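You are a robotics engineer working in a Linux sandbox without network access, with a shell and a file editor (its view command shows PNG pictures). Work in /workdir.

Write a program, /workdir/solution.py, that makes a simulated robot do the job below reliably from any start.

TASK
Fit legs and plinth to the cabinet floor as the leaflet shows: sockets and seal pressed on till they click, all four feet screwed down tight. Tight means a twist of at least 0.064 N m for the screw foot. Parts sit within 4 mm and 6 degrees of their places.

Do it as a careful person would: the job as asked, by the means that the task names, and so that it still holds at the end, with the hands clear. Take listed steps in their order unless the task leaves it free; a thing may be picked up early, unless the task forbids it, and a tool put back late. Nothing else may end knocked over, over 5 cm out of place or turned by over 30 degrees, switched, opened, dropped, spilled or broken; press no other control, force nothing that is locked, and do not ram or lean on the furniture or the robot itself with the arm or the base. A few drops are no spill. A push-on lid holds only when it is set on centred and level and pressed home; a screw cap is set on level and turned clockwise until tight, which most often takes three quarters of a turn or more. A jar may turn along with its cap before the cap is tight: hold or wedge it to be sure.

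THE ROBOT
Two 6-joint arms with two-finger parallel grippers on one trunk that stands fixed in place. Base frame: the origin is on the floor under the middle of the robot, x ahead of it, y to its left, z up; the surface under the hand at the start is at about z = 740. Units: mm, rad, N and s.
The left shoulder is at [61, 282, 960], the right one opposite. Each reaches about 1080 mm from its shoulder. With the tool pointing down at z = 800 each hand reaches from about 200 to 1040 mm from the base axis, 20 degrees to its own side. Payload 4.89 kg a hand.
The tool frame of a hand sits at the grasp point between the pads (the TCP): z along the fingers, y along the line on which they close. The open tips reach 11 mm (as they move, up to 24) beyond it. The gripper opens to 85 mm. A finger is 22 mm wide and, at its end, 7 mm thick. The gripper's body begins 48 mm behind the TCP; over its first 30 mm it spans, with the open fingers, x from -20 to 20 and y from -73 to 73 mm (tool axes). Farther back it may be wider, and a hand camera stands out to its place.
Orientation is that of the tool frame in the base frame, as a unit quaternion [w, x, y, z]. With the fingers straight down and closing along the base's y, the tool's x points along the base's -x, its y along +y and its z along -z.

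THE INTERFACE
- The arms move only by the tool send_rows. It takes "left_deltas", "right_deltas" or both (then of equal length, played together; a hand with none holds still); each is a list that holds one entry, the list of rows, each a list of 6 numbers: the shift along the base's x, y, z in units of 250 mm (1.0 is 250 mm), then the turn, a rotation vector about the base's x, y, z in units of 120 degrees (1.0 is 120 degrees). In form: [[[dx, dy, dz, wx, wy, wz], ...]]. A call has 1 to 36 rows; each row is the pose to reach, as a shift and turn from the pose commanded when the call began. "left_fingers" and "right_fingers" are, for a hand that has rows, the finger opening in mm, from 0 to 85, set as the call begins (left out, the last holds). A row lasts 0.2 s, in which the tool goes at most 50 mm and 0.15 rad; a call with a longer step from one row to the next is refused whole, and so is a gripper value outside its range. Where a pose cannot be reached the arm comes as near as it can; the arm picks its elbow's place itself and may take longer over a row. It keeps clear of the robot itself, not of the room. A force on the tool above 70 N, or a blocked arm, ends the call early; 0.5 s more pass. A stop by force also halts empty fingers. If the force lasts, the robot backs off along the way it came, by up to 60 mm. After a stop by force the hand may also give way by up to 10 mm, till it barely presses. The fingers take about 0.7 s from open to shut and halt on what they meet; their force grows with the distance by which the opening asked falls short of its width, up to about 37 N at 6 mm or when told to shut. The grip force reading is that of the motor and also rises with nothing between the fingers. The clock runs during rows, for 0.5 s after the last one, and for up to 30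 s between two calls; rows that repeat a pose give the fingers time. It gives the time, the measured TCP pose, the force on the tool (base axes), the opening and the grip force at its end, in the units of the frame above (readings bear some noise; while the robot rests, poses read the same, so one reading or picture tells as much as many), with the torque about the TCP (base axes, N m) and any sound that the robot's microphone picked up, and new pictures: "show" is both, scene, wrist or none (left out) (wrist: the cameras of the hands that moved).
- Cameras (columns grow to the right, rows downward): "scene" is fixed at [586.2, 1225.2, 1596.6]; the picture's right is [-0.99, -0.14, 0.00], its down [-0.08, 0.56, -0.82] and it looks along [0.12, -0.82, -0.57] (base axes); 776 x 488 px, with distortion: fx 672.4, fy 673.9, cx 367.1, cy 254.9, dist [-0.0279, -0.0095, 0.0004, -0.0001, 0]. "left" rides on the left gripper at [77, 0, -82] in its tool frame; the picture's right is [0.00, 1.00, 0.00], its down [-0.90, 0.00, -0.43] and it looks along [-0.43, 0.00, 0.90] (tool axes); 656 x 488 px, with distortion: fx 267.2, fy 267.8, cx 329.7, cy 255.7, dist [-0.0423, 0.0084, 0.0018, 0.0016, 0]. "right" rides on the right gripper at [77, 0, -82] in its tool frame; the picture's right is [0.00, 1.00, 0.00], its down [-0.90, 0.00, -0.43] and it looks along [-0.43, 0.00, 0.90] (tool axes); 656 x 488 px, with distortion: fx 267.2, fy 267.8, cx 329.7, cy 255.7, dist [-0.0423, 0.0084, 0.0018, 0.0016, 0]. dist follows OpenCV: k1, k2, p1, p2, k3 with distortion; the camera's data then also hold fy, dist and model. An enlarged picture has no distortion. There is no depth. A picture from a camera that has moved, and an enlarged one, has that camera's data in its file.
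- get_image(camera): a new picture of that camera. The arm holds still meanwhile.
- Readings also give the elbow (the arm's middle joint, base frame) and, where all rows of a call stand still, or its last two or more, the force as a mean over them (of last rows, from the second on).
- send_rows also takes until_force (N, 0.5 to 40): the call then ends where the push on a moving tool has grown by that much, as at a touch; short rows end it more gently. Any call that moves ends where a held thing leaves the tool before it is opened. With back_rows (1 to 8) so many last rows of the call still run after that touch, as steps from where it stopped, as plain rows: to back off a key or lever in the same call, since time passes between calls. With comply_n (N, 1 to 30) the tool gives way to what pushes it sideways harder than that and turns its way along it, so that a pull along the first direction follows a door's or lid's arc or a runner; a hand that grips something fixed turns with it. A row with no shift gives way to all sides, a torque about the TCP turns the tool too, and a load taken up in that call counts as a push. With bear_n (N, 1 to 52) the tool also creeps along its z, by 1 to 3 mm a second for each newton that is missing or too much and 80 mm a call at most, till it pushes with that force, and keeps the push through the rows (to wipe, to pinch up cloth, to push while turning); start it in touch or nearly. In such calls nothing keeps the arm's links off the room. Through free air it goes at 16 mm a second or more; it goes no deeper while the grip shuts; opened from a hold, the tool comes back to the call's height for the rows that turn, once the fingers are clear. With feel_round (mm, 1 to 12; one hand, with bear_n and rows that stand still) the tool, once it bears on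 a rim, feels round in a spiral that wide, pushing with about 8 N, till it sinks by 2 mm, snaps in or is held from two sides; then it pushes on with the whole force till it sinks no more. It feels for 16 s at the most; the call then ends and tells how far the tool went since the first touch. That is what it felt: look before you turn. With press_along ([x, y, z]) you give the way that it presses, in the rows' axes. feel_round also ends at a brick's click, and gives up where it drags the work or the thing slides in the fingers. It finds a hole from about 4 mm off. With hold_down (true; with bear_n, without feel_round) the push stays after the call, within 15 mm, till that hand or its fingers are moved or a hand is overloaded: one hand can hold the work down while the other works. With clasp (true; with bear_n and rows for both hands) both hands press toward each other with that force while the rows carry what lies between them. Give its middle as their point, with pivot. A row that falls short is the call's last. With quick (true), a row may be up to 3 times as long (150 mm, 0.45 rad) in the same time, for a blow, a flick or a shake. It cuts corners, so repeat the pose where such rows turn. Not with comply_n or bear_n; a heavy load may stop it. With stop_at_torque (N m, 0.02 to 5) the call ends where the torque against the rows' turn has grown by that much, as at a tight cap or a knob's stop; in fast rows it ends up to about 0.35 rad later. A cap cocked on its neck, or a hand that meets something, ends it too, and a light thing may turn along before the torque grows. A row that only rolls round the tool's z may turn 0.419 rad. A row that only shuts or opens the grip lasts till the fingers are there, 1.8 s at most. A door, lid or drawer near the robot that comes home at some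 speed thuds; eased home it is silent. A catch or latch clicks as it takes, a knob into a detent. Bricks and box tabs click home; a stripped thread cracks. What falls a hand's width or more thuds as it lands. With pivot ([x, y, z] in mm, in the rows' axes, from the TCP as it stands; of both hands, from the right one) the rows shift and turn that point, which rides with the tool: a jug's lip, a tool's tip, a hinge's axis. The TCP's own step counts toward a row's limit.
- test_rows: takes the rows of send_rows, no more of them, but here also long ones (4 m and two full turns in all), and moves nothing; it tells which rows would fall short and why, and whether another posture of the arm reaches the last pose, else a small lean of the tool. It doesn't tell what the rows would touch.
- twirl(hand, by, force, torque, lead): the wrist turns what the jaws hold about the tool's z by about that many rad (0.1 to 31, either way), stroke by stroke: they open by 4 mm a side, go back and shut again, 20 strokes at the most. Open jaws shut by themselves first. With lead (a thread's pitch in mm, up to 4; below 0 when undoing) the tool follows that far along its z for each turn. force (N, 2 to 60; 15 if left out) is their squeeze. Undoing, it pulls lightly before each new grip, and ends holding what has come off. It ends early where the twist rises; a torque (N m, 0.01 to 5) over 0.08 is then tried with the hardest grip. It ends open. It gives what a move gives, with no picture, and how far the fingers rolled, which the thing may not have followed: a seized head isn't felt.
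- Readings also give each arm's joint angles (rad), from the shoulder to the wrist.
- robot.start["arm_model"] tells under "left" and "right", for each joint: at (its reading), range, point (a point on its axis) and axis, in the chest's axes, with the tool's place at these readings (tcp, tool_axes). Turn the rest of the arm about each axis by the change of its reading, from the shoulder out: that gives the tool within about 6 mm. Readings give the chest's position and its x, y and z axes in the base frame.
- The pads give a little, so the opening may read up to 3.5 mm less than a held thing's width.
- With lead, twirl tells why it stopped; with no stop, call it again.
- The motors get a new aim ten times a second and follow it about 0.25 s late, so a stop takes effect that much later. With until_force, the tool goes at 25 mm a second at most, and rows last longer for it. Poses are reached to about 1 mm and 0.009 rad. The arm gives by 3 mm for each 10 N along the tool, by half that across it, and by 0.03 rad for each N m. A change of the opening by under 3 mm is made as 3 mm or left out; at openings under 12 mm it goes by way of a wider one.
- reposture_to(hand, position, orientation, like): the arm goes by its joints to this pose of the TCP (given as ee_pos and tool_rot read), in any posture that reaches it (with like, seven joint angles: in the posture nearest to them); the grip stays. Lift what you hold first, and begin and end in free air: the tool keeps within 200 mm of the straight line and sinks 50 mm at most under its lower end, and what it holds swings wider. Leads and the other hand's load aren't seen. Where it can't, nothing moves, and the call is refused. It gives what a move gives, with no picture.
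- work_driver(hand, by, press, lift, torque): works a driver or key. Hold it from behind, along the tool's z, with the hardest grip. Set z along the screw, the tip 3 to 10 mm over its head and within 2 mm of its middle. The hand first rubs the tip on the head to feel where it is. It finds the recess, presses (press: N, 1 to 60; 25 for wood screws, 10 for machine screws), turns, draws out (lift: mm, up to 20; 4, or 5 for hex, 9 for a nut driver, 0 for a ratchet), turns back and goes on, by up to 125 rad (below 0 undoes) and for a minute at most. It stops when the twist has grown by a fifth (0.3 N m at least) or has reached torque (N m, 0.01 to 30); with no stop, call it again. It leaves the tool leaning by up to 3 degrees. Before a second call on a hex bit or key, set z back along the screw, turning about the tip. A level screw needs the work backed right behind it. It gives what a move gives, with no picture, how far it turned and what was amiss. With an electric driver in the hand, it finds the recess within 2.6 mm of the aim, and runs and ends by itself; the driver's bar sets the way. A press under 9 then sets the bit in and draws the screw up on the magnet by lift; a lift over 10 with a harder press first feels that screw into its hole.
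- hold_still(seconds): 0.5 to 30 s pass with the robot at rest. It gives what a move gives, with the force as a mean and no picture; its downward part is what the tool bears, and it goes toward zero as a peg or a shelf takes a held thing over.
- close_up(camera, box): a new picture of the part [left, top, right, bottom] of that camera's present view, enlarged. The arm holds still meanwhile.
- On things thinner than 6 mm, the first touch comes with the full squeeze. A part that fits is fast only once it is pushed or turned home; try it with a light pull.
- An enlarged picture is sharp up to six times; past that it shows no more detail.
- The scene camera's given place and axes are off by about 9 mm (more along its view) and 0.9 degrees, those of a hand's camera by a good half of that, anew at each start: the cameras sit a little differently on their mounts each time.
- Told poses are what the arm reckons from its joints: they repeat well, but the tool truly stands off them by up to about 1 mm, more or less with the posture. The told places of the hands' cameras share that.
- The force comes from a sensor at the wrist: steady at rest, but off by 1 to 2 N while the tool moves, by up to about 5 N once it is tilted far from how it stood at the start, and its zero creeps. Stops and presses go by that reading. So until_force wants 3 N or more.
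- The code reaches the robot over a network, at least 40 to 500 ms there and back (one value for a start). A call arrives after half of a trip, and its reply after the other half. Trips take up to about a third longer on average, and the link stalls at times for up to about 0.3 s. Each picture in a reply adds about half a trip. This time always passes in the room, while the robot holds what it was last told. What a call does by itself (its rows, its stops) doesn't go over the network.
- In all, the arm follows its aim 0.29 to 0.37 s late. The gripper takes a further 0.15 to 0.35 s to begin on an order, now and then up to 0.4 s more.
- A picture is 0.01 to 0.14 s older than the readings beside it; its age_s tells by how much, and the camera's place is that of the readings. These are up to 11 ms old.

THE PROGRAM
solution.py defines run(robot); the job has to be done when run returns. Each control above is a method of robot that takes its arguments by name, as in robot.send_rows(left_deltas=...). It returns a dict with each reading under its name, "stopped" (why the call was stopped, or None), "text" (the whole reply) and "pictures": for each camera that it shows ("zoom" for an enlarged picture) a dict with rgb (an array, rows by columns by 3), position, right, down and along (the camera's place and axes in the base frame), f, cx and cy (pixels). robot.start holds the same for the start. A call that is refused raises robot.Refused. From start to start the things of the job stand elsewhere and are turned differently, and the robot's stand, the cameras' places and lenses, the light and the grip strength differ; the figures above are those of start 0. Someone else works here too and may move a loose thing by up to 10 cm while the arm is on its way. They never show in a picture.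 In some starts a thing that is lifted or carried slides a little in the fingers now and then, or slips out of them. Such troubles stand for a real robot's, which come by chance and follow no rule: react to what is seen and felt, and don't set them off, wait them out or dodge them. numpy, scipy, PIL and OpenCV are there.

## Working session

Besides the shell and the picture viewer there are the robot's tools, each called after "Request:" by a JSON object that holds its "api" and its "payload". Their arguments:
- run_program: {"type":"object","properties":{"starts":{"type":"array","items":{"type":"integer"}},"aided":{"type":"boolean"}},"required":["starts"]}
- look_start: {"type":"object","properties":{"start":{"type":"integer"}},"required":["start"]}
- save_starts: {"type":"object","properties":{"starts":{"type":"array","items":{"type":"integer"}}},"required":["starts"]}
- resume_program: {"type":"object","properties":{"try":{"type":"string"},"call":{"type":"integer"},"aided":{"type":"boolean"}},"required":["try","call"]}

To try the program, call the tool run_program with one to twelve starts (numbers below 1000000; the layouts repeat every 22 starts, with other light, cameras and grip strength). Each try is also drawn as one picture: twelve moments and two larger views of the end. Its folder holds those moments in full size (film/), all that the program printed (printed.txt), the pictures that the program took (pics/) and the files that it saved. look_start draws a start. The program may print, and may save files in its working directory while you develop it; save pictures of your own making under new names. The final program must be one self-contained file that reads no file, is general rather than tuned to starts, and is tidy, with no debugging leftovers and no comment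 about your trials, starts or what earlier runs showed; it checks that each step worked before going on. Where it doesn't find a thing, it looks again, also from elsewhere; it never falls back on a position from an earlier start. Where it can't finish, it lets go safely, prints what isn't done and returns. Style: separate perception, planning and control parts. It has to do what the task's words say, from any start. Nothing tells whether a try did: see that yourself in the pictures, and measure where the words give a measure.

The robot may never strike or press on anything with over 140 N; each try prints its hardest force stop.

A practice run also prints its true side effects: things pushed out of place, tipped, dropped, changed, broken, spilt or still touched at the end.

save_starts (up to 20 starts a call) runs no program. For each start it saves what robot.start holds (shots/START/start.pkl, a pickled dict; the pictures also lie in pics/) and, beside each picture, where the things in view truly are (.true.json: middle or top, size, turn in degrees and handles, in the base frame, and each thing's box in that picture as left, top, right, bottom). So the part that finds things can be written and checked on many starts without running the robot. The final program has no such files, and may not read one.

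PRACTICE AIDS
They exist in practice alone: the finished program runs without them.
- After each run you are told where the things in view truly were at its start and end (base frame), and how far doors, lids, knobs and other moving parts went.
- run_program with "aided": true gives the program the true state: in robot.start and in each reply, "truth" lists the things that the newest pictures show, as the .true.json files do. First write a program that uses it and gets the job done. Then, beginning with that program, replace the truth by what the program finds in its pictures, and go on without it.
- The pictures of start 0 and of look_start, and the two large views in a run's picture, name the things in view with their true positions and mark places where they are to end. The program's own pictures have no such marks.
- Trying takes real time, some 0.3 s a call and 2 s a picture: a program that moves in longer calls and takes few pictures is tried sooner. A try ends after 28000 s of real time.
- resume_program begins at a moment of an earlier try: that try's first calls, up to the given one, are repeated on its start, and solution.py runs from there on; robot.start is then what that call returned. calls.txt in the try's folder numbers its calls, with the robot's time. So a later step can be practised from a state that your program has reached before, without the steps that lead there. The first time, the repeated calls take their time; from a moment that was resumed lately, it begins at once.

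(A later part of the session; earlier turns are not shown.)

```bash
cd /workdir && sed -n 520,560p src/b_perception.py; cat src/c_planning.py
```

```text
        return solids + self.leaflet.solids if self.leaflet else solids

    def obstacles(self, but=None):
        return self.furniture() + joined(thing.solids for thing in self.things if thing is not but)

    def unexplored(self):
        """The room that must be kept clear of while some things have not been found."""
        room = box(-205, 495, -600, 600, -90, 120)
        if not self.leaflet:
            room += box(200, 495, -600, 600, -90, 240)
        return room.moved(self.floor.pose)

    def refit(self, thing, views, slack, reaches=(3, 1.5, 1)):
        """Fit a thing anew, near to where it is believed to be."""
        others = self.obstacles(thing).near(thing.centre, thing.shape.radius + 150).grown(-1)
        return fit_edges(thing.shape, thing.pose, views, others, reaches, slack)

    def gone(self, views):
        """The loose things that the views should show in their places, but do not."""
        fits = [(thing, self.refit(thing, best_views(views, thing.centre), (1.5, 0.03), (3, 1.5)))
                for thing in self.loose()]
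        log("   watch", " ".join(f"{t.shape.name[-4:]}{f.quality * 100:.0f}/{f.samples}" for t, f in fits if f.samples > 20))  # DEV
        return [thing for thing, fit in fits if fit.samples > 60 and fit.quality < 0.27]

    def discover(self, views):
        """Bring the scene up to date with pictures taken from many sides."""
        floor = self.floor.pose
        trays = [tray_colour(view, floor) for view in views]
        views = [view for view, tray in zip(views, trays) if tray is not None]
        for view, tray in zip(views, (tray for tray in trays if tray is not None)):
            add_tones(view, tray)
        if not self.leaflet:
            pose = find_leaflet(views, floor)
            self.leaflet = None if pose is None else Thing(LEAFLET, pose)
        gone = self.gone(views)
        self.things = [thing for thing in self.things if thing not in gone]
        known = joined(thing.solids for thing in [self.leaflet, *self.things] if thing)
        self.things += find_things(self.missing(), views, floor, self.REGION, known)


# ======================================================================================
# Planning
# ======================================================================================

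class Load:
    """What moves with a hand: the hand itself and maybe a thing that it holds."""

    def __init__(self, gap, shape=None, grasp=None):
        self.points = hand_skin(round(gap))
        if shape:
            self.points = np.r_[self.points, apply(inv(grasp), shape.skin)]
        self.middle = (self.points.min(0) + self.points.max(0)) / 2
        self.radius = norm(self.points - self.middle, axis=1).max()

    def clearance(self, pose, obstacles):
        near = obstacles.near(apply(pose, self.middle[None])[0], self.radius + 30)
        return near.distance(apply(pose, self.points)).min()


def arm_clearance(kinematics, joints, obstacles):
    centres, radii = kinematics.balls(joints)
    return (obstacles.distance(centres) - radii).min()


def vantage(mount, target, bearing, slant, distance):
    """The tool pose from which its camera sees a target above the fingers.

    The camera looks toward the bearing, slanted from straight down by that many degrees.
    """
    tool = turn("z", bearing) @ turn("y", 17 - slant) @ FINGERS_DOWN
    sight = (turn("z", bearing) @ turn("y", -slant))[:3, :3] @ -UP
    tool[:3, 3] = target - distance * sight - tool[:3, :3] @ mount[:3, 3]
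    return tool


def joint_path(kinematics, corners):
    """Joint angles and tool poses, one row apart, along straight moves of the joints."""
    steps = []
    for a, b in zip(corners, corners[1:]):
        shares = np.linspace(0, 1, 25)
        poses = [kinematics.chain(a + share * (b - a))[0] for share in shares]
        rows = [max(norm(q[:3, 3] - p[:3, 3]) / 42, norm(turn_between(p, q)) / 0.135, 1e-6)
                for p, q in zip(poses, poses[1:])]
        done = np.r_[0, np.cumsum(rows)]
        steps += [a + share * (b - a) for share in np.interp(spaced(0, done[-1], 1), done, shares)]
    return [(joints, kinematics.chain(joints)[0]) for joints in steps]


def raised(kinematics, pose, height):
    """Joint angles for the pose lifted to a height, drawn in as far as the arm's reach needs."""
    inward = (kinematics.base - pose[:3, 3]) * (1, 1, 0)
    for back in range(0, 200, 15):
        lifted = shift(*(back * inward / norm(inward) + (height - pose[2, 3]) * UP)) @ pose
        joints, room = kinematics.solve(lifted)
        if room > 2:
            return joints
    return None


def plan_path(kinematics, start, goal, load, obstacles, berth=0.5):
    """Tool poses from the present joint angles to a goal, as low as the obstacles allow."""
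    end, room = kinematics.solve(goal)
    if room < 0 or load.clearance(goal, obstacles) < berth:
        return None
    first = kinematics.chain(start)[0]
    ends = [(pose[:3, 3], min(load.clearance(pose, obstacles), 16) - 2) for pose in (first, goal)]

    def clear(joints, pose):
        margin = min(16, *(room + 0.15 * norm(pose[:3, 3] - at) for at, room in ends))
        return (load.clearance(pose, obstacles) > margin
                and arm_clearance(kinematics, joints, obstacles) > 0)

    top = max(first[2, 3], goal[2, 3])
    routes = [[]] + [[raised(kinematics, pose, top + rise) for pose in (first, goal)]
                     for rise in (0, 30, 60, 100, 150, 210, 280)]
    for vias in routes:
        if all(via is not None for via in vias):
            steps = joint_path(kinematics, [start, *vias, end])
            if all(clear(*step) for step in steps[1:]):
                return [pose for _, pose in steps[1:-1]] + [goal]
    return None


APPROACH = 55.0  # how far a hand comes in along its fingers, and goes away
LIFT = 45.0      # how far a thing is lifted straight up
REGRASP = 5.0    # the cost of setting a thing down and taking it anew

# Where the fingers may pinch: the point, the directions about z in which they may close, the
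# width there, how far the tips may go beyond the point (best first), and a cost.
ALL_ROUND = range(0, 360, 15)
GRIP_SITES = {
    SOCKET: [((0, 0, 18), ALL_ROUND, 44, (11, 6), 0.0), ((0, 0, 22), ALL_ROUND, 44, (6,), 0.5),
             ((0, 0, 2.5), (0, 180), 50, (12, 6), 2.0), ((0, 0, 2.5), (90, 270), 66, (12, 6), 2.0)],
    TUBE: [((0, 0, 64), ALL_ROUND, 32, (18, 12, 7), 0.0), ((0, 0, 84), ALL_ROUND, 32, (12,), 1.5),
           ((0, 0, 36), ALL_ROUND, 32, (10,), 1.5)],
    CLIP: [((0, 0, 7), ALL_ROUND, 42, (5.3, 2.4), 0.0)],
    FOOT: [((0, 0, 29), ALL_ROUND, 54, (14, 7), 0.0), ((0, 0, 12), ALL_ROUND, 40, (9,), 1.0)],
    BOARD: [((x, 0, 95), (0, 180), 16, (18,), (x / 30) ** 2) for x in range(-80, 81, 20)],
    SEAL: [((x, 0, 7), (0, 180), 23, (9, 5.3, 2.4), (x / 30) ** 2) for x in range(-80, 81, 20)],
}
TILTS = [0, 180] + [side * tilt for side in (-1, 1)
                    for tilt in (*range(10, 61, 10), *range(75, 180, 15))]


@dataclass
class Grasps:
    """The ways to hold a shape: tool poses in its frame, the widths gripped and their costs."""
    poses: np.ndarray
    widths: np.ndarray
    costs: np.ndarray


@functools.lru_cache(maxsize=None)
def grasps_of(shape):
    found = []
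    for point, directions, width, depths, cost in GRIP_SITES[shape]:
        skin = np.r_[hand_skin(width + 3), hand_skin(width + 18)]
        for tilt, (rank, depth) in itertools.product(TILTS, enumerate(depths)):
            # A shallow grip of a slanted hand takes the thing near the pads' leading corners.
            aside = 6 * np.sign(round(np.sin(np.radians(2 * tilt)), 2)) * (depth < 6.5)
            slanted = (turn("y", tilt) @ FINGERS_DOWN
                       @ shift(aside, 0, depth - finger_reach(width)))
            for direction in directions:
                pose = shift(*point) @ turn("z", direction) @ slanted
                if (shape.solids.distance(apply(pose, skin)).min() > 1
                        and hand_solids(width + 3).distance(apply(inv(pose), shape.skin)).min() > 1):
                    found.append((pose, width, cost + 0.5 * rank))
    return Grasps(*map(np.array, zip(*found)))


class Station:
    """A pose of a thing, with what it costs each arm to hold it there by each of its grasps."""

    def __init__(self, arms, shape, pose, obstacles, rise=LIFT, extra=0.0, seat=None):
        self.arms, self.pose, self.rise, self.seat = arms, pose, rise, seat
        self.obstacles, self.near = obstacles, obstacles.near(shape.centre(pose), 330)
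        self.grasps = grasps_of(shape)
        self.tools = pose @ self.grasps.poses
        self.costs = np.full((len(arms), len(self.tools)), np.inf)
        down = self.tools[:, 2, 2] < 0.1
        tools = self.tools[down]
        stops = np.array([tools, shift(z=rise) @ tools, tools @ shift(z=-APPROACH)])
        for costs, arm in zip(self.costs, arms):
            joints, room = arm.kinematics.solve(stops)
            costs[down] = (np.where(room.min(0) > 1, 2 * ramp(room.min(0), 16, 1), np.inf)
                           + ((180 - lean(tools)) / 60) ** 2 + (joints[0, :, 5] / 3) ** 2)
        self.costs += extra
        self.crowding = functools.lru_cache(maxsize=None)(self.crowding)

    def crowding(self, grasp):
        """What it costs that the hand comes near other things, and how wide it may open."""
        tool, width = self.tools[grasp], self.grasps.widths[grasp]

        def gaps(poses, opening):
            least = np.full(len(self.near.halves), np.inf)
            for pose in poses:
                if least.min() > 1:
                    points = apply(pose, hand_skin(opening))
                    least = np.minimum(least, self.near.distances(points).min(1))
            return least

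        shares = np.array([0, 0.3, 0.65, 1])
        shut = gaps((shift(z=rise) @ tool for rise in self.rise * shares), width)
        for opening, cost in ((width + 18, 0), (width + 8, 2)) if shut.min() > 1 else ():
            wide = gaps((tool @ shift(z=-back) for back in APPROACH * shares), opening)
            if wide.min() > 1:
                return cost + ramp(np.minimum(shut, wide), 7, 1).sum(), opening
        self.costs[:, grasp] = np.inf
        return np.inf, None

    def surcharge(self, number, grasp):
        """The costs of an arm's grasp that take long to work out."""
        cost, _ = self.crowding(grasp)
        if cost < np.inf:
            kinematics = self.arms[number].kinematics
            joints, _ = kinematics.solve(self.tools[grasp])
            if arm_clearance(kinematics, joints, self.obstacles) < 4:
                cost = self.costs[number, grasp] = np.inf
        return cost


@dataclass
class Transfer:
    """One arm takes a thing by one grasp and brings it to a station."""
    thing: Thing
    arm: object
    grasp: np.ndarray
    width: float
    openings: tuple  # of the fingers, before they take the thing and as they let it go
    end: Station
    cost: float


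def transfer_bounds(start, ends):
    return np.array([end.costs for end in ends]) + start.costs + start.grasps.costs


def best_transfer(thing, start, ends, limit=np.inf):
    """The cheapest transfer from a station to any of the others, if one is under the limit."""
    bounds, best, patience = transfer_bounds(start, ends), None, 80
    for index in np.argsort(bounds, axis=None):
        which, number, grasp = np.unravel_index(index, bounds.shape)
        cost, patience = bounds[which, number, grasp], patience - (best is not None)
        if cost >= limit or not patience:
            break
        cost += start.surcharge(number, grasp)
        if cost < limit:
            cost += ends[which].surcharge(number, grasp)
        if cost < limit:
            limit = cost
            best = Transfer(thing, start.arms[number], start.grasps.poses[grasp],
                            start.grasps.widths[grasp],
                            (start.crowding(grasp)[1], ends[which].crowding(grasp)[1]),
                            ends[which], cost)
    return best


def seat_stations(arms, scene, shape, seat):
    """The stations at which a part may be let go on a seat."""
    joint, grasps, obstacles = JOINTS[shape], grasps_of(shape), scene.obstacles()
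    extra = ((180 - lean(grasps.poses)) / joint.slant) ** 2
    if shape is TUBE:
        eye = (grasps.poses @ arms[0].mount)[:, :3, 3]
        extra += 8 * ramp(np.hypot(eye[:, 0], eye[:, 1]) / np.abs(eye[:, 2] - 24), 0.55, 0.3)
    return [Station(arms, shape, scene.seat(shape, seat) @ twin @ release, obstacles,
                    joint.entry - release[2, 3] + 15, extra + cost, seat)
            for twin in shape.twins() for release, cost in joint.releases]


def resting_turns(thing):
    """The ways in which a thing rests on a level surface."""
    up = thing.pose[2, :3]
    rolls = [turn("z", roll - np.degrees(np.arctan2(up[1], up[0]))) for roll in range(0, 360, 90)]
    others = {SOCKET: [turn("x", 97), turn("x", -97)],
              TUBE: [turn("y", -90) @ roll for roll in rolls],
              FOOT: [turn("y", -74) @ roll for roll in rolls]}
    return [np.eye(4)] + (others.get(thing.shape, []) if lean(thing.pose) > 45 else [])


def resting_places(scene, thing):
    """Poses in which a thing can be set down in the clear: left, right and on the floor."""
    shape, obstacles = thing.shape, scene.obstacles(thing)
    spots = grid(np.arange(-120, 121, 10.0), np.arange(-540, 541, 10.0), [0.0])
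    side = np.abs(spots[:, 1])
    spots[:, 2] = np.select([side < 150, side < 445], [0, TRAY_Z], BENCH_Z)
    spots = spots[(np.abs(side - 150) > 50) & (np.abs(side - 445) > 50)]
    places = apply(scene.floor.pose, spots)
    merit = (sum(obstacles.distance(places + UP * height) for height in (40, 80, 120))
             - 0.05 * spots[:, 0] - 0.02 * np.abs(spots[:, 1]))
    corners = np.concatenate(list(shape.solids.corners()))
    for zone in (spots[:, 2] == 0, spots[:, 1] > 150, spots[:, 1] < -150):
        place = places[zone][merit[zone].argmax()]
        near = obstacles.near(place, shape.radius + 40)
        for rest, yaw in itertools.product(resting_turns(thing), range(0, 360, 30)):
            pose = turn("z", heading(scene.floor.pose) + yaw) @ rest @ shift(*-shape.middle)
            pose = shift(*place - UP * apply(pose, corners)[:, 2].min()) @ pose
            skin = apply(pose, shape.skin)
            under = skin * (1, 1, 0) + UP * (place[2] - 1)
            if near.distance(skin + 10 * UP).min() > 9 and np.mean(near.distance(under) < 0) > 0.85:
                yield pose


def plan_transfer(arms, scene, things, seat):
    """The next transfer toward a seat, for whichever of the things gets there most easily.

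    It ends on the seat, or at a resting place from where a better grasp can be had.
    """
    ends = seat_stations(arms, scene, things[0].shape, seat)
    starts = [Station(arms, thing.shape, thing.pose, scene.obstacles(thing)) for thing in things]
    best, limit = None, np.inf
    for thing, start in zip(things, starts):
        best = best_transfer(thing, start, ends, limit) or best
        limit = best.cost if best else limit
    for thing, start in zip(things, starts):
        if limit < REGRASP + 5:
            break
        obstacles = scene.obstacles(thing)
        rests = [Station(arms, thing.shape, pose, obstacles) for pose in resting_places(scene, thing)]
        detours = [30 + lean(rest.pose) / 5 if lean(rest.pose) < lean(thing.pose) - 30 else np.inf
                   for rest in rests]
        bounds = [transfer_bounds(start, [rest]).min() + REGRASP
                  + min(transfer_bounds(rest, ends).min(), detour)
                  for rest, detour in zip(rests, detours)]
        for k in np.argsort(bounds)[:40]:
            first = bounds[k] < limit and best_transfer(thing, start, [rests[k]], limit - REGRASP)
            if first:
                second = best_transfer(thing, rests[k], ends, limit - REGRASP - first.cost)
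                first.cost += REGRASP + (second.cost if second else detours[k])
                if first.cost < limit:
                    best, limit = first, first.cost
    return best


def marks_of(host, place, radius):
    """The points of a host's edges around the place where a part enters it."""
    points = apply(host.pose, host.shape.edges[:, :3])
    return points[norm(points - place, axis=1) < radius]


def plan_lookout(arm, transfer, marks, obstacles):
    """A pose near the seat from which the hand's camera sees the marks past what it holds."""
    shape, end = transfer.thing.shape, transfer.end
    hover = shift(z=end.rise) @ end.pose @ transfer.grasp
    hiders = hand_solids(transfer.width + 4) + shape.solids.grown(3).moved(inv(transfer.grasp))
    fixed = obstacles.near(marks.mean(0), 250).grown(-1.5)
    offers = []
    for offset in grid(np.arange(-60, 61, 20), np.arange(-60, 61, 20), (0, 20, 40)):
        tool = shift(*offset) @ hover
        if arm.kinematics.solve(tool)[1] > 2:
            view = arm.sight(tool)
            seen = (view.frames(*view.project(marks), 20)
                    & ~(hiders.moved(tool) + fixed).hide(marks, view.eye))
            offers.append((seen.mean() - norm(offset) / 400, tool))
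    for _, tool in sorted(offers, key=lambda offer: -offer[0]):
        if all(arm.load.clearance(blend(tool, hover, share), obstacles)
               > min(arm.load.clearance(hover, obstacles) - 1, 9) for share in (0, 0.35, 0.7)):
            return tool
    return hover
```

```bash
cd /workdir && cat src/d_control.py src/e_job.py
```

```text
# ======================================================================================
# Control
# ======================================================================================

class Trouble(Exception):
    """A step did not work out as planned."""


class Arm:
    """One arm with its gripper and its camera."""

    def __init__(self, robot, side):
        self.robot, self.side = robot, side
        self.kinematics = Kinematics(robot.start, side)
        self.note(robot.start)
        self.sample = View(robot.start["pictures"][side])
        self.mount = inv(self.pose) @ self.sample.told
        self.correction = np.eye(4)
        self.load = Load(WIDE_OPEN)
        self.width = None
        self.sounds = []

    def note(self, reply):
        """Take over the readings of a reply."""
        side, self.reply = self.side, reply
        self.pose = shift(*reply[side + "_ee_pos"])
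        self.pose[:3, :3] = Rotation.from_quat(np.roll(reply[side + "_tool_rot"], -1)).as_matrix()
        self.joints = np.array(reply[side + "_joint angles"])[Kinematics.FREE]
        self.gap = reply[side + "_finger_gap"]
        self.force = np.array(reply.get(side + "_mean force", reply[side + "_force"]))

    def solids(self):
        _, corners = self.kinematics.chain(self.joints)
        return (hand_solids(round(self.gap)).moved(self.pose)
                + joined(rod_between(a, b, 65).grown(10) for a, b in zip(corners, corners[1:])))

    def sight(self, tool):
        """A view that only tells where things would show with the tool in this pose."""
        self.sample.pose = tool @ self.mount @ self.correction
        return self.sample

    def view(self, picture):
        hand = (finger_solids(round(self.gap)) + PALM).moved(self.pose)
        return View(picture, self.correction, hand)

    def look(self):
        return self.view(self.robot.get_image(camera=self.side)["pictures"][self.side])

    def zoom(self, points):
        """An enlarged picture that frames these points."""
        size = self.sample.size
        pixels = self.sight(self.pose).project(points)[0].clip(0, size)
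        half = np.clip(((np.ptp(pixels, axis=0) + 30) / size).max(), 1 / 5, 0.98) * size / 2
        middle = np.clip((pixels.min(0) + pixels.max(0)) / 2, half, size - half)
        frame = [int(value) for value in (*(middle - half), *(middle + half))]
        return self.view(self.robot.close_up(camera=self.side, box=frame)["pictures"]["zoom"])

    def call(self, name, **arguments):
        """Give the robot an order; tell whether it was carried out to its end."""
        try:
            self.note(getattr(self.robot, name)(**arguments))
        except self.robot.Refused as refusal:
            raise Trouble(f"the robot refused: {refusal}") from None
        text = self.reply["text"]
        self.sounds += [line for line in text.splitlines() if line.startswith("heard")]
        if self.reply["stopped"] or "out of reach" in text or "heard" in text:  # DEV
            log("    !", [l[:130] for l in text.splitlines() if any(k in l for k in ("stopped", "reach", "heard", "felt", "roll", "stroke", "feel"))])  # DEV
        if self.width and self.gap < self.width - 7:
            self.width = None
            raise Trouble(f"the {self.side} hand has lost what it held")
        return not self.reply["stopped"] and "out of reach" not in text

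    def play(self, poses, fingers=None, **options):
        """Send the tool through poses, one to a row; tell whether it got to the last."""
        if fingers is not None:
            options[self.side + "_fingers"] = float(fingers)
        while poses:
            lead = self.line(poses[0], 48, 0.145)[:-1]
            batch = list(itertools.takewhile(
                lambda pose: norm(turn_between(self.pose, pose)) < 2.8, (lead + poses)[:36]))
            poses = (lead + poses)[len(batch):]
            rows = [np.r_[(pose[:3, 3] - self.pose[:3, 3]) / 250,
                          turn_between(self.pose, pose) / np.radians(120)].tolist()
                    for pose in batch]
            if not self.call("send_rows", **{self.side + "_deltas": [rows]}, **options):
                return False
        return True

    def line(self, goal, step, angle=0.06):
        rows = max(norm(goal[:3, 3] - self.pose[:3, 3]) / step,
                   norm(turn_between(self.pose, goal)) / angle, 1e-6)
        return [blend(self.pose, goal, share) for share in spaced(0, 1, 1 / rows)[1:]]

    def follow(self, path, fingers=None):
        if not self.play(path + path[-1:], fingers):
            raise Trouble(f"the {self.side} arm was stopped on its way")

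    def move(self, goal):
        """Go straight to a pose nearby, and make up for what the arm falls short."""
        self.follow(self.line(goal, 14))
        if norm(goal[:3, 3] - self.pose[:3, 3]) > 0.2 or norm(turn_between(self.pose, goal)) > 2e-3:
            self.follow([goal])

    def travel(self, goal, obstacles, fingers=None):
        if fingers is not None:
            self.load = Load(fingers)
        path = plan_path(self.kinematics, self.joints, goal, self.load, obstacles)
        if path is None:
            raise Trouble(f"no free way for the {self.side} arm")
        self.follow(path, fingers)

    def grope(self, goal, force, step=5.0):
        """Go slowly to a pose, but stop at a touch; tell whether the way was free."""
        return self.play(self.line(goal, step), until_force=force)

    def grip(self, width):
        """Shut the fingers; tell whether they hold something of that width."""
        self.play([self.pose], fingers=0)
        self.width = width if abs(self.gap + 1 - width) < 4 else None
        return self.width is not None

    def open(self, opening):
        self.width, self.load = None, Load(opening)
        self.play([self.pose], fingers=opening)

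    def weigh(self):
        """The steady reading of the force sensor."""
        self.play([self.pose] * 2)
        return self.force

    def press(self, force, rows=10, **options):
        self.play([self.pose] * rows, bear_n=float(force), press_along=[0, 0, -1], **options)

    def relax(self, zero):
        """Give way till the tool bears no more than it did in free air."""
        for _ in range(5):
            strain = self.force - zero
            if norm(strain) < 2.5:
                break
            along = self.pose[:3, 2] * (strain @ self.pose[:3, 2])
            self.play([shift(*0.2 * (strain + along)) @ self.pose] * 3)


# ======================================================================================
# The job
# ======================================================================================

# Views of the floor that calibrate a hand's camera: bearing (toward the other arm), slant, distance.
CALIBRATION_VIEWS = [(-30, 25, 330), (0, 45, 400), (0, 10, 300), (50, 30, 340), (100, 30, 340)]
# Views of an arm's own side of the kit: a point in the floor's frame, then as above.
SURVEY_VIEWS = [((30, 320), 90, 35, 400), ((30, 320), 45, 35, 400), ((30, 320), 0, 40, 420),
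                ((-60, 320), 0, 5, 340), ((150, 200), 0, 28, 340), ((150, 420), 0, 22, 340),
                ((30, 320), -60, 35, 400)]
# Views around the place where a thing was lost.
SEARCH_VIEWS = [(-70, 35, 360), (-25, 40, 380), (0, 8, 330), (30, 40, 380), (80, 35, 360)]


class Fitter:
    """Does the job with both arms, one at a time."""

    def __init__(self, robot):
        self.robot = robot
        self.arms = [Arm(robot, side) for side in ("left", "right")]
        self.scene = None
        self.doubts = []

    def obstacles(self, arm, but=None):
        other = self.arms[1 - self.arms.index(arm)]
        solids = self.scene.obstacles(but) + other.solids()
        return solids + self.scene.unexplored() if self.scene.missing() else solids

    def park(self, arm):
        place = shift(480, 520 * arm.kinematics.sign, 1020) @ FINGERS_DOWN
        if norm(arm.pose[:3, 3] - place[:3, 3]) > 20:
            arm.travel(place, self.obstacles(arm), WIDE_OPEN)

    def take_turn(self, arm):
        self.park(self.arms[1 - self.arms.index(arm)])

    def look_at(self, arm, target, bearing, slant, distance):
        """Pictures of a point from the given side, or from as near to that as the arm gets."""
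        obstacles = self.obstacles(arm)
        way = target - arm.kinematics.base
        wanted = np.array([-arm.kinematics.sign * bearing, slant, distance])
        easy = np.array([np.degrees(np.arctan2(way[1], way[0])), 55, 450])
        for share in (0, 0.15, 0.3, 0.5, 0.75):
            tool = vantage(arm.mount, target, *(wanted + share * (easy - wanted)))
            if plan_path(arm.kinematics, arm.joints, tool, Load(WIDE_OPEN), obstacles, 12):
                arm.travel(tool, obstacles, WIDE_OPEN)
                return [arm.look()]
        return []

    def calibrate(self, arm):
        """Find how the arm's camera sits, and the floor with it; returns the pictures taken."""
        floor, views = self.scene.floor, []
        for spin_by in (0, 20, -20):
            for bearing, slant, distance in CALIBRATION_VIEWS:
                views += self.look_at(arm, floor.centre, bearing + spin_by, slant, distance)
            result = calibrate(views, floor.pose)
            if result:
                arm.correction, floor.pose = result
                log("calibrated", arm.side, len(views), arm.correction[:3, 3].round(2), floor.pose[:3, 3].round(2))  # DEV
                for view in views:
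                    view.correct(arm.correction)
                return views
        raise Trouble("the holes of the cabinet floor cannot be made out")

    def survey(self, calibrating=False):
        """Look over the whole kit with both hands."""
        views = []
        for arm in self.arms[::-1]:
            self.take_turn(arm)
            if calibrating:
                views += self.calibrate(arm)
            for (x, y), *sight in SURVEY_VIEWS:
                target = apply(self.scene.floor.pose, np.array([[x, y * arm.kinematics.sign, 0]]))
                views += self.look_at(arm, target[0], *sight)
        self.scene.discover(views)

    def search(self, place):
        """Look all round a place where a thing has got lost."""
        arm = min(self.arms, key=lambda arm: norm(place - arm.kinematics.base))
        self.take_turn(arm)
        place = np.r_[place[:2], self.scene.floor.pose[2, 3]]
        self.scene.discover([view for sight in SEARCH_VIEWS
                             for view in self.look_at(arm, place, *sight)])

    def begin(self):
        pictures = self.robot.start["pictures"]
        views = [arm.view(pictures[arm.side]) for arm in self.arms] + [View(pictures["scene"])]
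        floor = find_floor(views, 740 - BENCH_Z)
        if floor is None:
            raise Trouble("the cabinet floor is not in sight")
        self.scene = Scene(floor)
        self.survey(calibrating=True)

    def lose(self, thing, place=None):
        self.scene.things.remove(thing)
        self.doubts.append(thing.centre if place is None else place)

    def find_lost(self):
        while self.doubts:
            place = self.doubts.pop()
            if self.scene.missing():
                self.search(place)
        if self.scene.missing():
            self.survey()

    def watch(self, arm):
        """Make sure that the loose things in sight are still where they were."""
        gone = self.scene.gone([arm.look()])
        for thing in gone:
            self.lose(thing)
        if gone:
            raise Trouble(f"a {gone[0].shape.name} has moved")

    def pick(self, transfer):
        arm, thing = transfer.arm, transfer.thing
        self.take_turn(arm)
        arm.travel(thing.pose @ transfer.grasp @ shift(z=-APPROACH), self.obstacles(arm),
                   transfer.openings[0])
        self.watch(arm)
        fit = self.scene.refit(thing, [arm.zoom(apply(thing.pose, thing.shape.skin))], (0.7, 0.015))
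        log(f"  pre-grasp q {fit.quality:.2f}/{fit.samples}", diff(thing.shape, thing.pose, fit.pose))  # DEV
        if fit.quality < 0.3:
            self.lose(thing)
            raise Trouble(f"the {thing.shape.name} is not as it was")
        thing.pose = fit.pose
        tool = thing.pose @ transfer.grasp
        arm.move(tool @ shift(z=-APPROACH))
        arm.grope(tool, 6)
        log("  at grasp", (arm.pose[:3, 3] - tool[:3, 3]).round(1))  # DEV
        if norm(arm.pose[:3, 3] - tool[:3, 3]) > 3 or not arm.grip(transfer.width):
            self.lose(thing)
            self.back_out(arm, transfer.openings[0])
            raise Trouble(f"the hand did not get hold of the {thing.shape.name}")
        log("  gripped", arm.gap, arm.force)  # DEV
        transfer.grasp = inv(thing.pose) @ arm.pose
        arm.load = Load(transfer.width, thing.shape, transfer.grasp)
        if not arm.grope(shift(z=LIFT) @ arm.pose, 20):
            raise Trouble(f"the {thing.shape.name} is caught")
        log("  lifted", arm.gap, arm.force)  # DEV

    def back_out(self, arm, opening):
        arm.open(opening)
        arm.grope(arm.pose @ shift(z=-APPROACH), 8)

    def check_grasp(self, transfer):
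        """See how the thing truly sits in the hand."""
        arm, thing = transfer.arm, transfer.thing
        thing.pose = arm.pose @ inv(transfer.grasp)
        views = [arm.zoom(apply(thing.pose, thing.shape.skin))]
        fit = self.scene.refit(thing, views, (1.0, 0.03))
        log(f"  in hand q {fit.quality:.2f}/{fit.samples}", diff(thing.shape, thing.pose, fit.pose, arm.pose))  # DEV
        snap("hand", views[0], thing.shape, fit.pose)  # DEV
        thing.pose, transfer.grasp = fit.pose, inv(fit.pose) @ arm.pose
        arm.load = Load(transfer.width, thing.shape, transfer.grasp)

    def let_go(self, transfer):
        arm, thing = transfer.arm, transfer.thing
        thing.pose = arm.pose @ inv(transfer.grasp)
        self.back_out(arm, transfer.openings[1])

    def set_down(self, transfer):
        arm, thing = transfer.arm, transfer.thing
        rest = transfer.end.pose
        arm.travel(shift(z=LIFT) @ rest @ transfer.grasp, self.obstacles(arm, thing))
        self.check_grasp(transfer)
        arm.move(shift(z=8) @ rest @ transfer.grasp)
        zero = arm.weigh()
        arm.grope(shift(z=-6) @ arm.pose @ shift(), 3, 2.0) and arm.grope(shift(z=-8) @ arm.pose, 3, 1.5)
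        arm.relax(zero)
        self.let_go(transfer)
        self.inspect(arm, thing)

    def inspect(self, arm, thing):
        views = [arm.zoom(apply(thing.pose, thing.shape.skin))]
        fit = self.scene.refit(thing, views, (2, 0.05), (5, 3, 1.5, 1))
        log(f"  inspect q {fit.quality:.2f}/{fit.samples}", diff(thing.shape, thing.pose, fit.pose))  # DEV
        snap("after", views[0], thing.shape, fit.pose)  # DEV
        if fit.quality < 0.3:
            self.lose(thing)
            raise Trouble(f"the {thing.shape.name} did not stay where it was put")
        thing.pose = fit.pose

    def aim(self, transfer):
        """The pose at which the part is to be let go, from a close look at its host."""
        arm, thing, end = transfer.arm, transfer.thing, transfer.end
        joint = JOINTS[thing.shape]
        host = self.scene.fitted(joint.host, end.seat)
        place = self.scene.seat(thing.shape, end.seat)[:3, 3] + UP * joint.entry
        marks = marks_of(host, place, joint.marks)
        obstacles = self.obstacles(arm, thing)
        arm.travel(plan_lookout(arm, transfer, marks, obstacles), obstacles)
        self.check_grasp(transfer)
        views = [arm.zoom(marks)]
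        tilt = 0.015 if host.shape in (TUBE, BOARD) else 0.001
        fit = self.scene.refit(host, views, (2, 2, 0.4, tilt, tilt, 0.02))
        log(f"  host q {fit.quality:.2f}/{fit.samples}", diff(host.shape, host.pose, fit.pose))  # DEV
        snap("host", views[0], host.shape, fit.pose)  # DEV
        nominal = self.scene.floor.pose if host.shape is FLOOR else self.scene.seat(host.shape, end.seat)
        twin = min(host.shape.twins(), key=lambda twin: norm(turn_between(nominal @ twin, fit.pose)))
        error = fit.pose @ inv(nominal @ twin)
        yaw = np.radians(heading(error)) if thing.shape in (TUBE, SEAL, SOCKET) else 0.0
        return nudge(end.pose, np.r_[apply(error, place[None])[0] - place, 0, 0, yaw], place)

    def insert(self, transfer):
        arm, thing, end = transfer.arm, transfer.thing, transfer.end
        joint = JOINTS[thing.shape]
        for attempt in range(3):
            goal = self.aim(transfer) @ transfer.grasp

            def height():
                return arm.pose[2, 3] - goal[2, 3]

            arm.move(shift(z=end.rise - 8) @ goal)
            zero = arm.weigh()
            arm.sounds.clear()
            arm.grope(shift(z=-2) @ goal, 4, 3.0)
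            log(f"  touch h {height():.1f}", (arm.pose[:3, 3] - goal[:3, 3])[:2].round(1), (arm.force - zero).round(1))  # DEV
            if joint.snaps:
                arm.press(joint.push, 15)
                log(f"  press h {height():.1f}", (arm.pose[:3, 3] - goal[:3, 3])[:2].round(1), (arm.force - zero).round(1))  # DEV
            if height() > 2.5 and not arm.sounds:
                arm.press(joint.push, 5, feel_round=3)
                log(f"  felt h {height():.1f}", (arm.pose[:3, 3] - goal[:3, 3])[:2].round(1), (arm.force - zero).round(1))  # DEV
            arm.relax(zero)
            log(f"  relaxed h {height():.1f}", (arm.pose[:3, 3] - goal[:3, 3])[:2].round(1), (arm.force - zero).round(1))  # DEV
            if height() < 2.5 or arm.sounds:
                break
            arm.grope(shift(z=end.rise - height()) @ arm.pose, 25)
        else:
            raise Trouble(f"the {thing.shape.name} does not go in")
        self.let_go(transfer)
        thing.pose = self.scene.seat(thing.shape, end.seat) if thing.shape is CLIP else thing.pose
        self.inspect(arm, thing)
        log("  off seat", diff(thing.shape, end.pose, thing.pose))  # DEV
        thing.seat = end.seat

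    def screw(self, foot):
        seat = self.scene.seat(FOOT, foot.seat)
        offers = []
        for arm, bearing, slant in itertools.product(self.arms, range(0, 360, 15), range(0, 8)):
            way = foot.centre - arm.kinematics.base
            outward = np.degrees(np.arctan2(way[1], way[0]))
            tool = (shift(*apply(foot.pose, 29 * UP[None])[0]) @ turn("z", outward) @ turn("y", -slant) @ turn("z", bearing)
                    @ FINGERS_DOWN @ shift(z=14 - finger_reach(54)))
            joints, room = arm.kinematics.solve(np.array([tool, tool @ shift(z=-25)]))
            if room[0] > 3 and room[1] > 0.5:
                offers.append((slant + abs(joints[0, 5]) / 10 - min(room[0], 30) / 100, arm, tool))
        cost, arm, tool = min(offers, key=lambda offer: offer[0])
        log("  screw", arm.side, round(cost, 1))  # DEV
        self.take_turn(arm)
        arm.travel(tool @ shift(z=-25), self.obstacles(arm), 72)
        arm.move(tool @ shift(z=-25))
        arm.grope(tool, 6)
        for _ in range(4):
            arm.call("twirl", hand=arm.side, by=9.0, force=25, torque=0.13, lead=3)
            log("  twirl", (arm.pose[:3, 3] - tool[:3, 3]).round(1), arm.reply["clock"])  # DEV
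            if "twist" in arm.reply["text"]:
                break
        foot.pose = shift(z=seat[2, 3] - foot.pose[2, 3]) @ foot.pose
        arm.open(72)
        arm.grope(arm.pose @ shift(z=-30), 8)
        self.inspect(arm, foot)
        log("  off seat", diff(FOOT, seat, foot.pose))  # DEV

    def fit_part(self, shape, seat):
        for attempt in range(6):
            transfer = None
            try:
                self.find_lost()
                things = self.scene.loose(shape)
                transfer = plan_transfer(self.arms, self.scene, things, seat) if things else None
                if not transfer:
                    raise Trouble(f"no way is found to bring a {shape.name} to its place")
                log(f"{shape.name} {seat} [{transfer.arm.reply['clock']:.0f} s]: {transfer.arm.side} from", transfer.thing.centre.round(), f"tilt {180 - lean(transfer.grasp):.0f} cost {transfer.cost:.1f}", "rest" if transfer.end.seat is None else "")  # DEV
                self.pick(transfer)
                if transfer.end.seat is None:
                    self.set_down(transfer)
                    continue
                self.insert(transfer)
                if shape is FOOT:
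                    self.screw(transfer.thing)
                return
            except Trouble as trouble:
                log("TROUBLE", trouble)  # DEV
                if transfer and transfer.arm.width:
                    raise
                if transfer and transfer.thing in self.scene.things and "lost" in str(trouble):
                    self.lose(transfer.thing, transfer.arm.pose[:3, 3])
        raise Trouble(f"a {shape.name} could not be fitted")

    def work(self):
        self.begin()
        for shape, seats in SEATS.items():
            for seat in range(len(seats)):
                self.fit_part(shape, seat)
        for arm in self.arms:
            self.park(arm)


def run(robot):
    try:
        Fitter(robot).work()
    except Trouble as trouble:
        print("Not done:", trouble)
```

```bash
cd /workdir && cat dev/build.py dev/aids.py dev/rec.py dev/replay.py dev/data.py; ls dev runs; nproc; free -g
```

```text
"""python3 dev/build.py [job file] : dev build with recorder;  python3 dev/build.py final : clean build"""
import sys,glob
parts=sorted(glob.glob('/workdir/src/*.py'))
extra=sys.argv[1:]
s=''.join(open(p).read() for p in parts)
open('/workdir/dev/lib.py','w').write(s+open('/workdir/dev/aids.py').read()+"\n\nLOG=[True]\ndef log(*a):\n    if LOG[0]: print(*a)\n")
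if extra==['final']:
    s=''.join(l for l in s.splitlines(True) if not l.rstrip().endswith('# DEV'))
else:
    s+=''.join(open(p).read() for p in ['/workdir/dev/aids.py']+extra)+open('/workdir/dev/rec.py').read()
open('/workdir/solution.py','w').write(s)
compile(s,'solution.py','exec'); print(len(s.splitlines()),'lines')


def diff(shape, a, b, axes=np.eye(4)):
    twin = min(shape.twins(), key=lambda t: norm(turn_between(a @ t, b)))
    r = axes[:3, :3].T
    return f"d{(r @ (shape.centre(b) - shape.centre(a))).round(1)} r{(r @ np.degrees(turn_between(a @ twin, b))).round(1)}"


_snaps = []


def snap(name, view, shape, pose):
    im = np.ascontiguousarray((255 * (view.rgb[:, :, ::-1] / 255.) ** 0.7).astype(np.uint8))
    points = apply(pose, shape.outline(apply(inv(pose), view.eye[None])[0])[:, :3])
    seen = ~(shape.solids.grown(-0.7).moved(pose) + view.blockers).hide(points, view.eye)
    uv, d = view.project(points[seen])
    for u in uv[d > 20]:
        cv2.circle(im, tuple(np.rint(u * 16).clip(-1e6, 1e6).astype(int)), 20, (0, 255, 0), -1, cv2.LINE_AA, 4)
    _snaps.append(name)
    cv2.imwrite(f"s{len(_snaps):03d}_{name}_{shape.name.split()[-1]}.jpg", im)


import pickle as _pickle, time as _time, traceback as _traceback

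np.set_printoptions(precision=2, suppress=True, linewidth=200)
_devfile = open("dev.txt", "w")


def log(*a):
    print(*a, file=_devfile, flush=True)



class _Recorder:
    """Dev only: logs every call and reply (without pixels) for offline replay."""

    def __init__(self, robot):
        self._robot, self.start, self.Refused = robot, robot.start, robot.Refused
        self.log = [("start", {}, self._strip(robot.start))]
        self.real = 0.0

    @staticmethod
    def _strip(reply):
        out = dict(reply)
        out["pictures"] = {k: {a: b for a, b in v.items() if a != "rgb"}
                           for k, v in reply.get("pictures", {}).items()}
        return out

    def __getattr__(self, name):
        def call(**kw):
            t = _time.time()
            try:
                reply = getattr(self._robot, name)(**kw)
            except self.Refused as e:
                self.log.append((name, kw, {"refused": str(e)}))
                raise
            self.real += _time.time() - t
            self.log.append((name, kw, self._strip(reply)))
            return reply
        return call


_plain_run = run


def run(robot):
    global REC
    REC = _Recorder(robot)
    t = _time.time()
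    try:
        _plain_run(REC)
    except Exception:
        print(_traceback.format_exc()[-700:]); log(_traceback.format_exc())
    finally:
        clock = [r["clock"] for _, _, r in REC.log if "clock" in r][-1]
        pics = sum(len(r.get("pictures", {})) for _, _, r in REC.log)
        print(f"[dev] real {_time.time() - t:.0f} s (robot {REC.real:.0f}, cpu {_time.process_time():.0f}), "
              f"sim {clock:.0f} s, calls {len(REC.log) - 1}, pictures {pics}")
        _pickle.dump(REC.log, open("log.pkl", "wb"))
"""offline re-run of the current source on a logged run; stops where the calls diverge"""
import sys; sys.path.insert(0,'/workdir/dev')
from data import *
os.makedirs('/tmp/rp',exist_ok=True); os.chdir('/tmp/rp')
class Stop(BaseException): pass
def replay(run,upto=None,quiet=True):
    R=Replay(os.path.join('/workdir',run))
    if upto: R.log=R.log[:upto+1]
    lib.LOG[0]=not quiet; F=Fitter(R)
    try: F.work()
    except SystemExit as e: print('exit',e,R.n)
    except Trouble as e: print('trouble',e,R.n)
    except Stop: pass
    lib.LOG[0]=True
    return F,R
import sys,pickle,glob,json,time,os
sys.path.insert(0,'/workdir/dev')
from lib import *
import lib
from sheet import sheet
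np.set_printoptions(precision=2,suppress=True,linewidth=170)
class Refused(Exception): pass
@functools.lru_cache(None)
def files(run):
    log=pickle.load(open(run+'/log.pkl','rb')); out={}
    fs={k:sorted(glob.glob(f'{run}/pics/*_{k}.png'),key=lambda f:int(os.path.basename(f).split('_')[0])) for k in('left','right','scene','zoom')}
    for n,(_,_,r) in enumerate(log):
        for k in r.get('pictures',{}):
            out[n,k]=fs[k].pop(0) if fs[k] else None
    return out
def with_pixels(run,n,reply):
    r=dict(reply); r['pictures']={k:dict(v,rgb=cv2.imread(files(run)[n,k])[:,:,::-1].copy()) for k,v in reply.get('pictures',{}).items()}
    return r
class Replay:
    Refused=Refused
    def __init__(s,run,strict=True):
        s.run=run; s.log=pickle.load(open(run+'/log.pkl','rb')); s.n=0; s.start=with_pixels(run,0,s.log[0][2]); s.strict=strict
    def __getattr__(s,name):
        def call(**kw):
            s.n+=1
            if s.n>=len(s.log): raise SystemExit('end of log')
            nm,k,r=s.log[s.n]
            if nm!=name: raise SystemExit(f'diverged at {s.n}: {name} vs {nm}')
            if 'refused' in r: raise Refused(r['refused'])
            return with_pixels(s.run,s.n,r)
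        return call
def load(run,upto=10**9):
    """views of a survey run, calibrated"""
    R=Replay(run); arms={s:Arm(R,s) for s in('left','right')}; views=[]; truth={}
    for n,(name,kw,r) in enumerate(R.log[:upto]):
        if 'left_ee_pos' in r:
            for a in arms.values(): a.note(r)
        for t in r.get('truth',[]):
            if not any(u['name']==t['name'] and norm(np.subtract(u['centre'],t['centre']))<5 for u in truth.values()): truth[len(truth)]=t
        if name in('get_image','close_up') and kw['camera']!='scene':
            a=arms[kw['camera']]; p=with_pixels(run,n,r)['pictures']; v=a.view(next(iter(p.values()))); v.side=a.side; v.n=n; v.zoomed=name=='close_up'; v.tool=a.pose; v.gap=a.gap; views.append(v)
    start=[arms[s].sample for s in arms]
    fresh=[Arm(R,s) for s in arms]
    floor=find_floor([a.view(R.start['pictures'][a.side]) for a in fresh]+[View(R.start['pictures']['scene'])],770.)
    floors=[]
    for s in('right','left'):
        mine=[v for v in views if v.side==s]
        res=calibrate([v for v in mine if not v.zoomed][:9],floor)
        if res is None: print('no calibration',run,s); continue
        arms[s].correction,floor=res; floors.append(floor)
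        for v in mine: v.pose=v.told@res[0]
    return views,blend(floors[0],floors[-1],0.5),list(truth.values()),R
def tru(run):
    n=int(run.split('start')[-1])%22; seen={}
    for f in glob.glob(f'/workdir/shots/{n}/pics/*.true.json'):
        for t in json.load(open(f))['things']: seen[(t['name'],tuple(t['centre']))]=t
    return list(seen.values())
def draw(view,shape,pose,im,col=(0,255,0),s=1):
    e=shape.outline(apply(inv(pose),view.eye[None])[0]); P=apply(pose,e[:,:3])
    vis=~shape.solids.grown(-0.7).moved(pose).hide(P,view.eye)
    uv,d=view.project(P[vis])
    for u in uv[d>20]: cv2.circle(im,tuple(np.rint(((u+.5)*s-.5)*16).clip(-1e6,1e6).astype(int)),8,col,-1,cv2.LINE_AA,4)
def bgr(v,s=1,gamma=0.75):
    im=(255*(v.rgb[:,:,::-1]/255.)**gamma).astype(np.uint8)
    return cv2.resize(im,None,fx=s,fy=s,interpolation=cv2.INTER_CUBIC) if s!=1 else np.ascontiguousarray(im)
KIND={'leg socket':SOCKET,'leg tube':TUBE,'plinth clip':CLIP,'screw foot':FOOT,'plinth board':BOARD,'plinth seal':SEAL}
def truth_pose(t):
    sh=KIND[t['name']]
    if t['tilt']>0: return None
    yaw=t['yaw']+(90 if sh is CLIP else 0)+(180 if sh is BOARD else 0)
    return shift(*t['centre'])@turn('z',yaw)@shift(*-sh.middle)
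def crop(view,shape,pose,size=300,col=(0,255,0),extra=()):
    c,d=view.project(apply(pose,shape.middle[None])); r=shape.radius*view.f/d[0]*1.15; s=size/2/r
    M=np.array([[s,0,size/2-s*c[0,0]],[0,s,size/2-s*c[0,1]]])
    im=cv2.warpAffine(bgr(view),M,(size,size),flags=cv2.INTER_CUBIC)
    for sh,ps,cl in [(shape,pose,col)]+list(extra):
        if cl is None: continue
        e=sh.outline(apply(inv(ps),view.eye[None])[0]); P=apply(ps,e[:,:3])
        vis=~(sh.solids.grown(-0.7).moved(ps)+view.blockers).hide(P,view.eye)
        for u in view.project(P[vis])[0]@M[:,:2].T+M[:,2]: cv2.circle(im,tuple(np.rint(u*16).clip(-1e6,1e6).astype(int)),10,cl,-1,cv2.LINE_AA,4)
    return im
def toned(views,floor):
    out=[]
    for v in views:
        if v.zoomed: continue
        t=tray_colour(v,floor)
        if t is not None: add_tones(v,t); out.append(v)
    return out
CORR0={'left':np.array([-2.79,1.32,-0.46,8.57,-0.64,2.18]),'right':np.array([2.59,0.58,-2.65,8.2,-3.24,1.99])}
OFF0={'left':np.array([0.58,-0.52,-0.78]),'right':np.array([0.41,-0.94,-0.37])}
def view0(run,n,side):
    f=glob.glob(f'/workdir/runs/{run}_start0/pics/{n:03d}_*.png')[0]; d=json.load(open(f[:-4]+'.json')); d['rgb']=cv2.imread(f)[:,:,::-1].copy()
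    c=CORR0[side]; v=View(d,shift(*c[:3])@spin(c[3:]/1e3)); v.pose=shift(*-OFF0[side])@v.pose; return v
dev:
aids.py
base.py
build.py
cal1.py
cam.py
corr0.npy
data.py
dbg1.py
dbg2.py
dbg3.py
dbg4.py
dbg5.py
dbg6.py
dbg7.py
job_survey.py
kin.py
lib.py
listtruth.py
meas.py
rec.py
replay.py
sheet.py
test_find.py
test_plan.py

runs:
002_start1
004_start0
005_start0
006_start0
007_start0
008_start0
009_start0
010_start0
011_start0
012_start0
012_start14
012_start3
013_start22
013_start23
013_start24
013_start25
013_start26
013_start27
013_start28
013_start29
013_start30
013_start31
013_start35
013_start36
014_start22
014_start23
014_start24
014_start31
2
               total        used        free      shared  buff/cache   available
Mem:               3           0           3           0           0           3
Swap:              0           0           0
```

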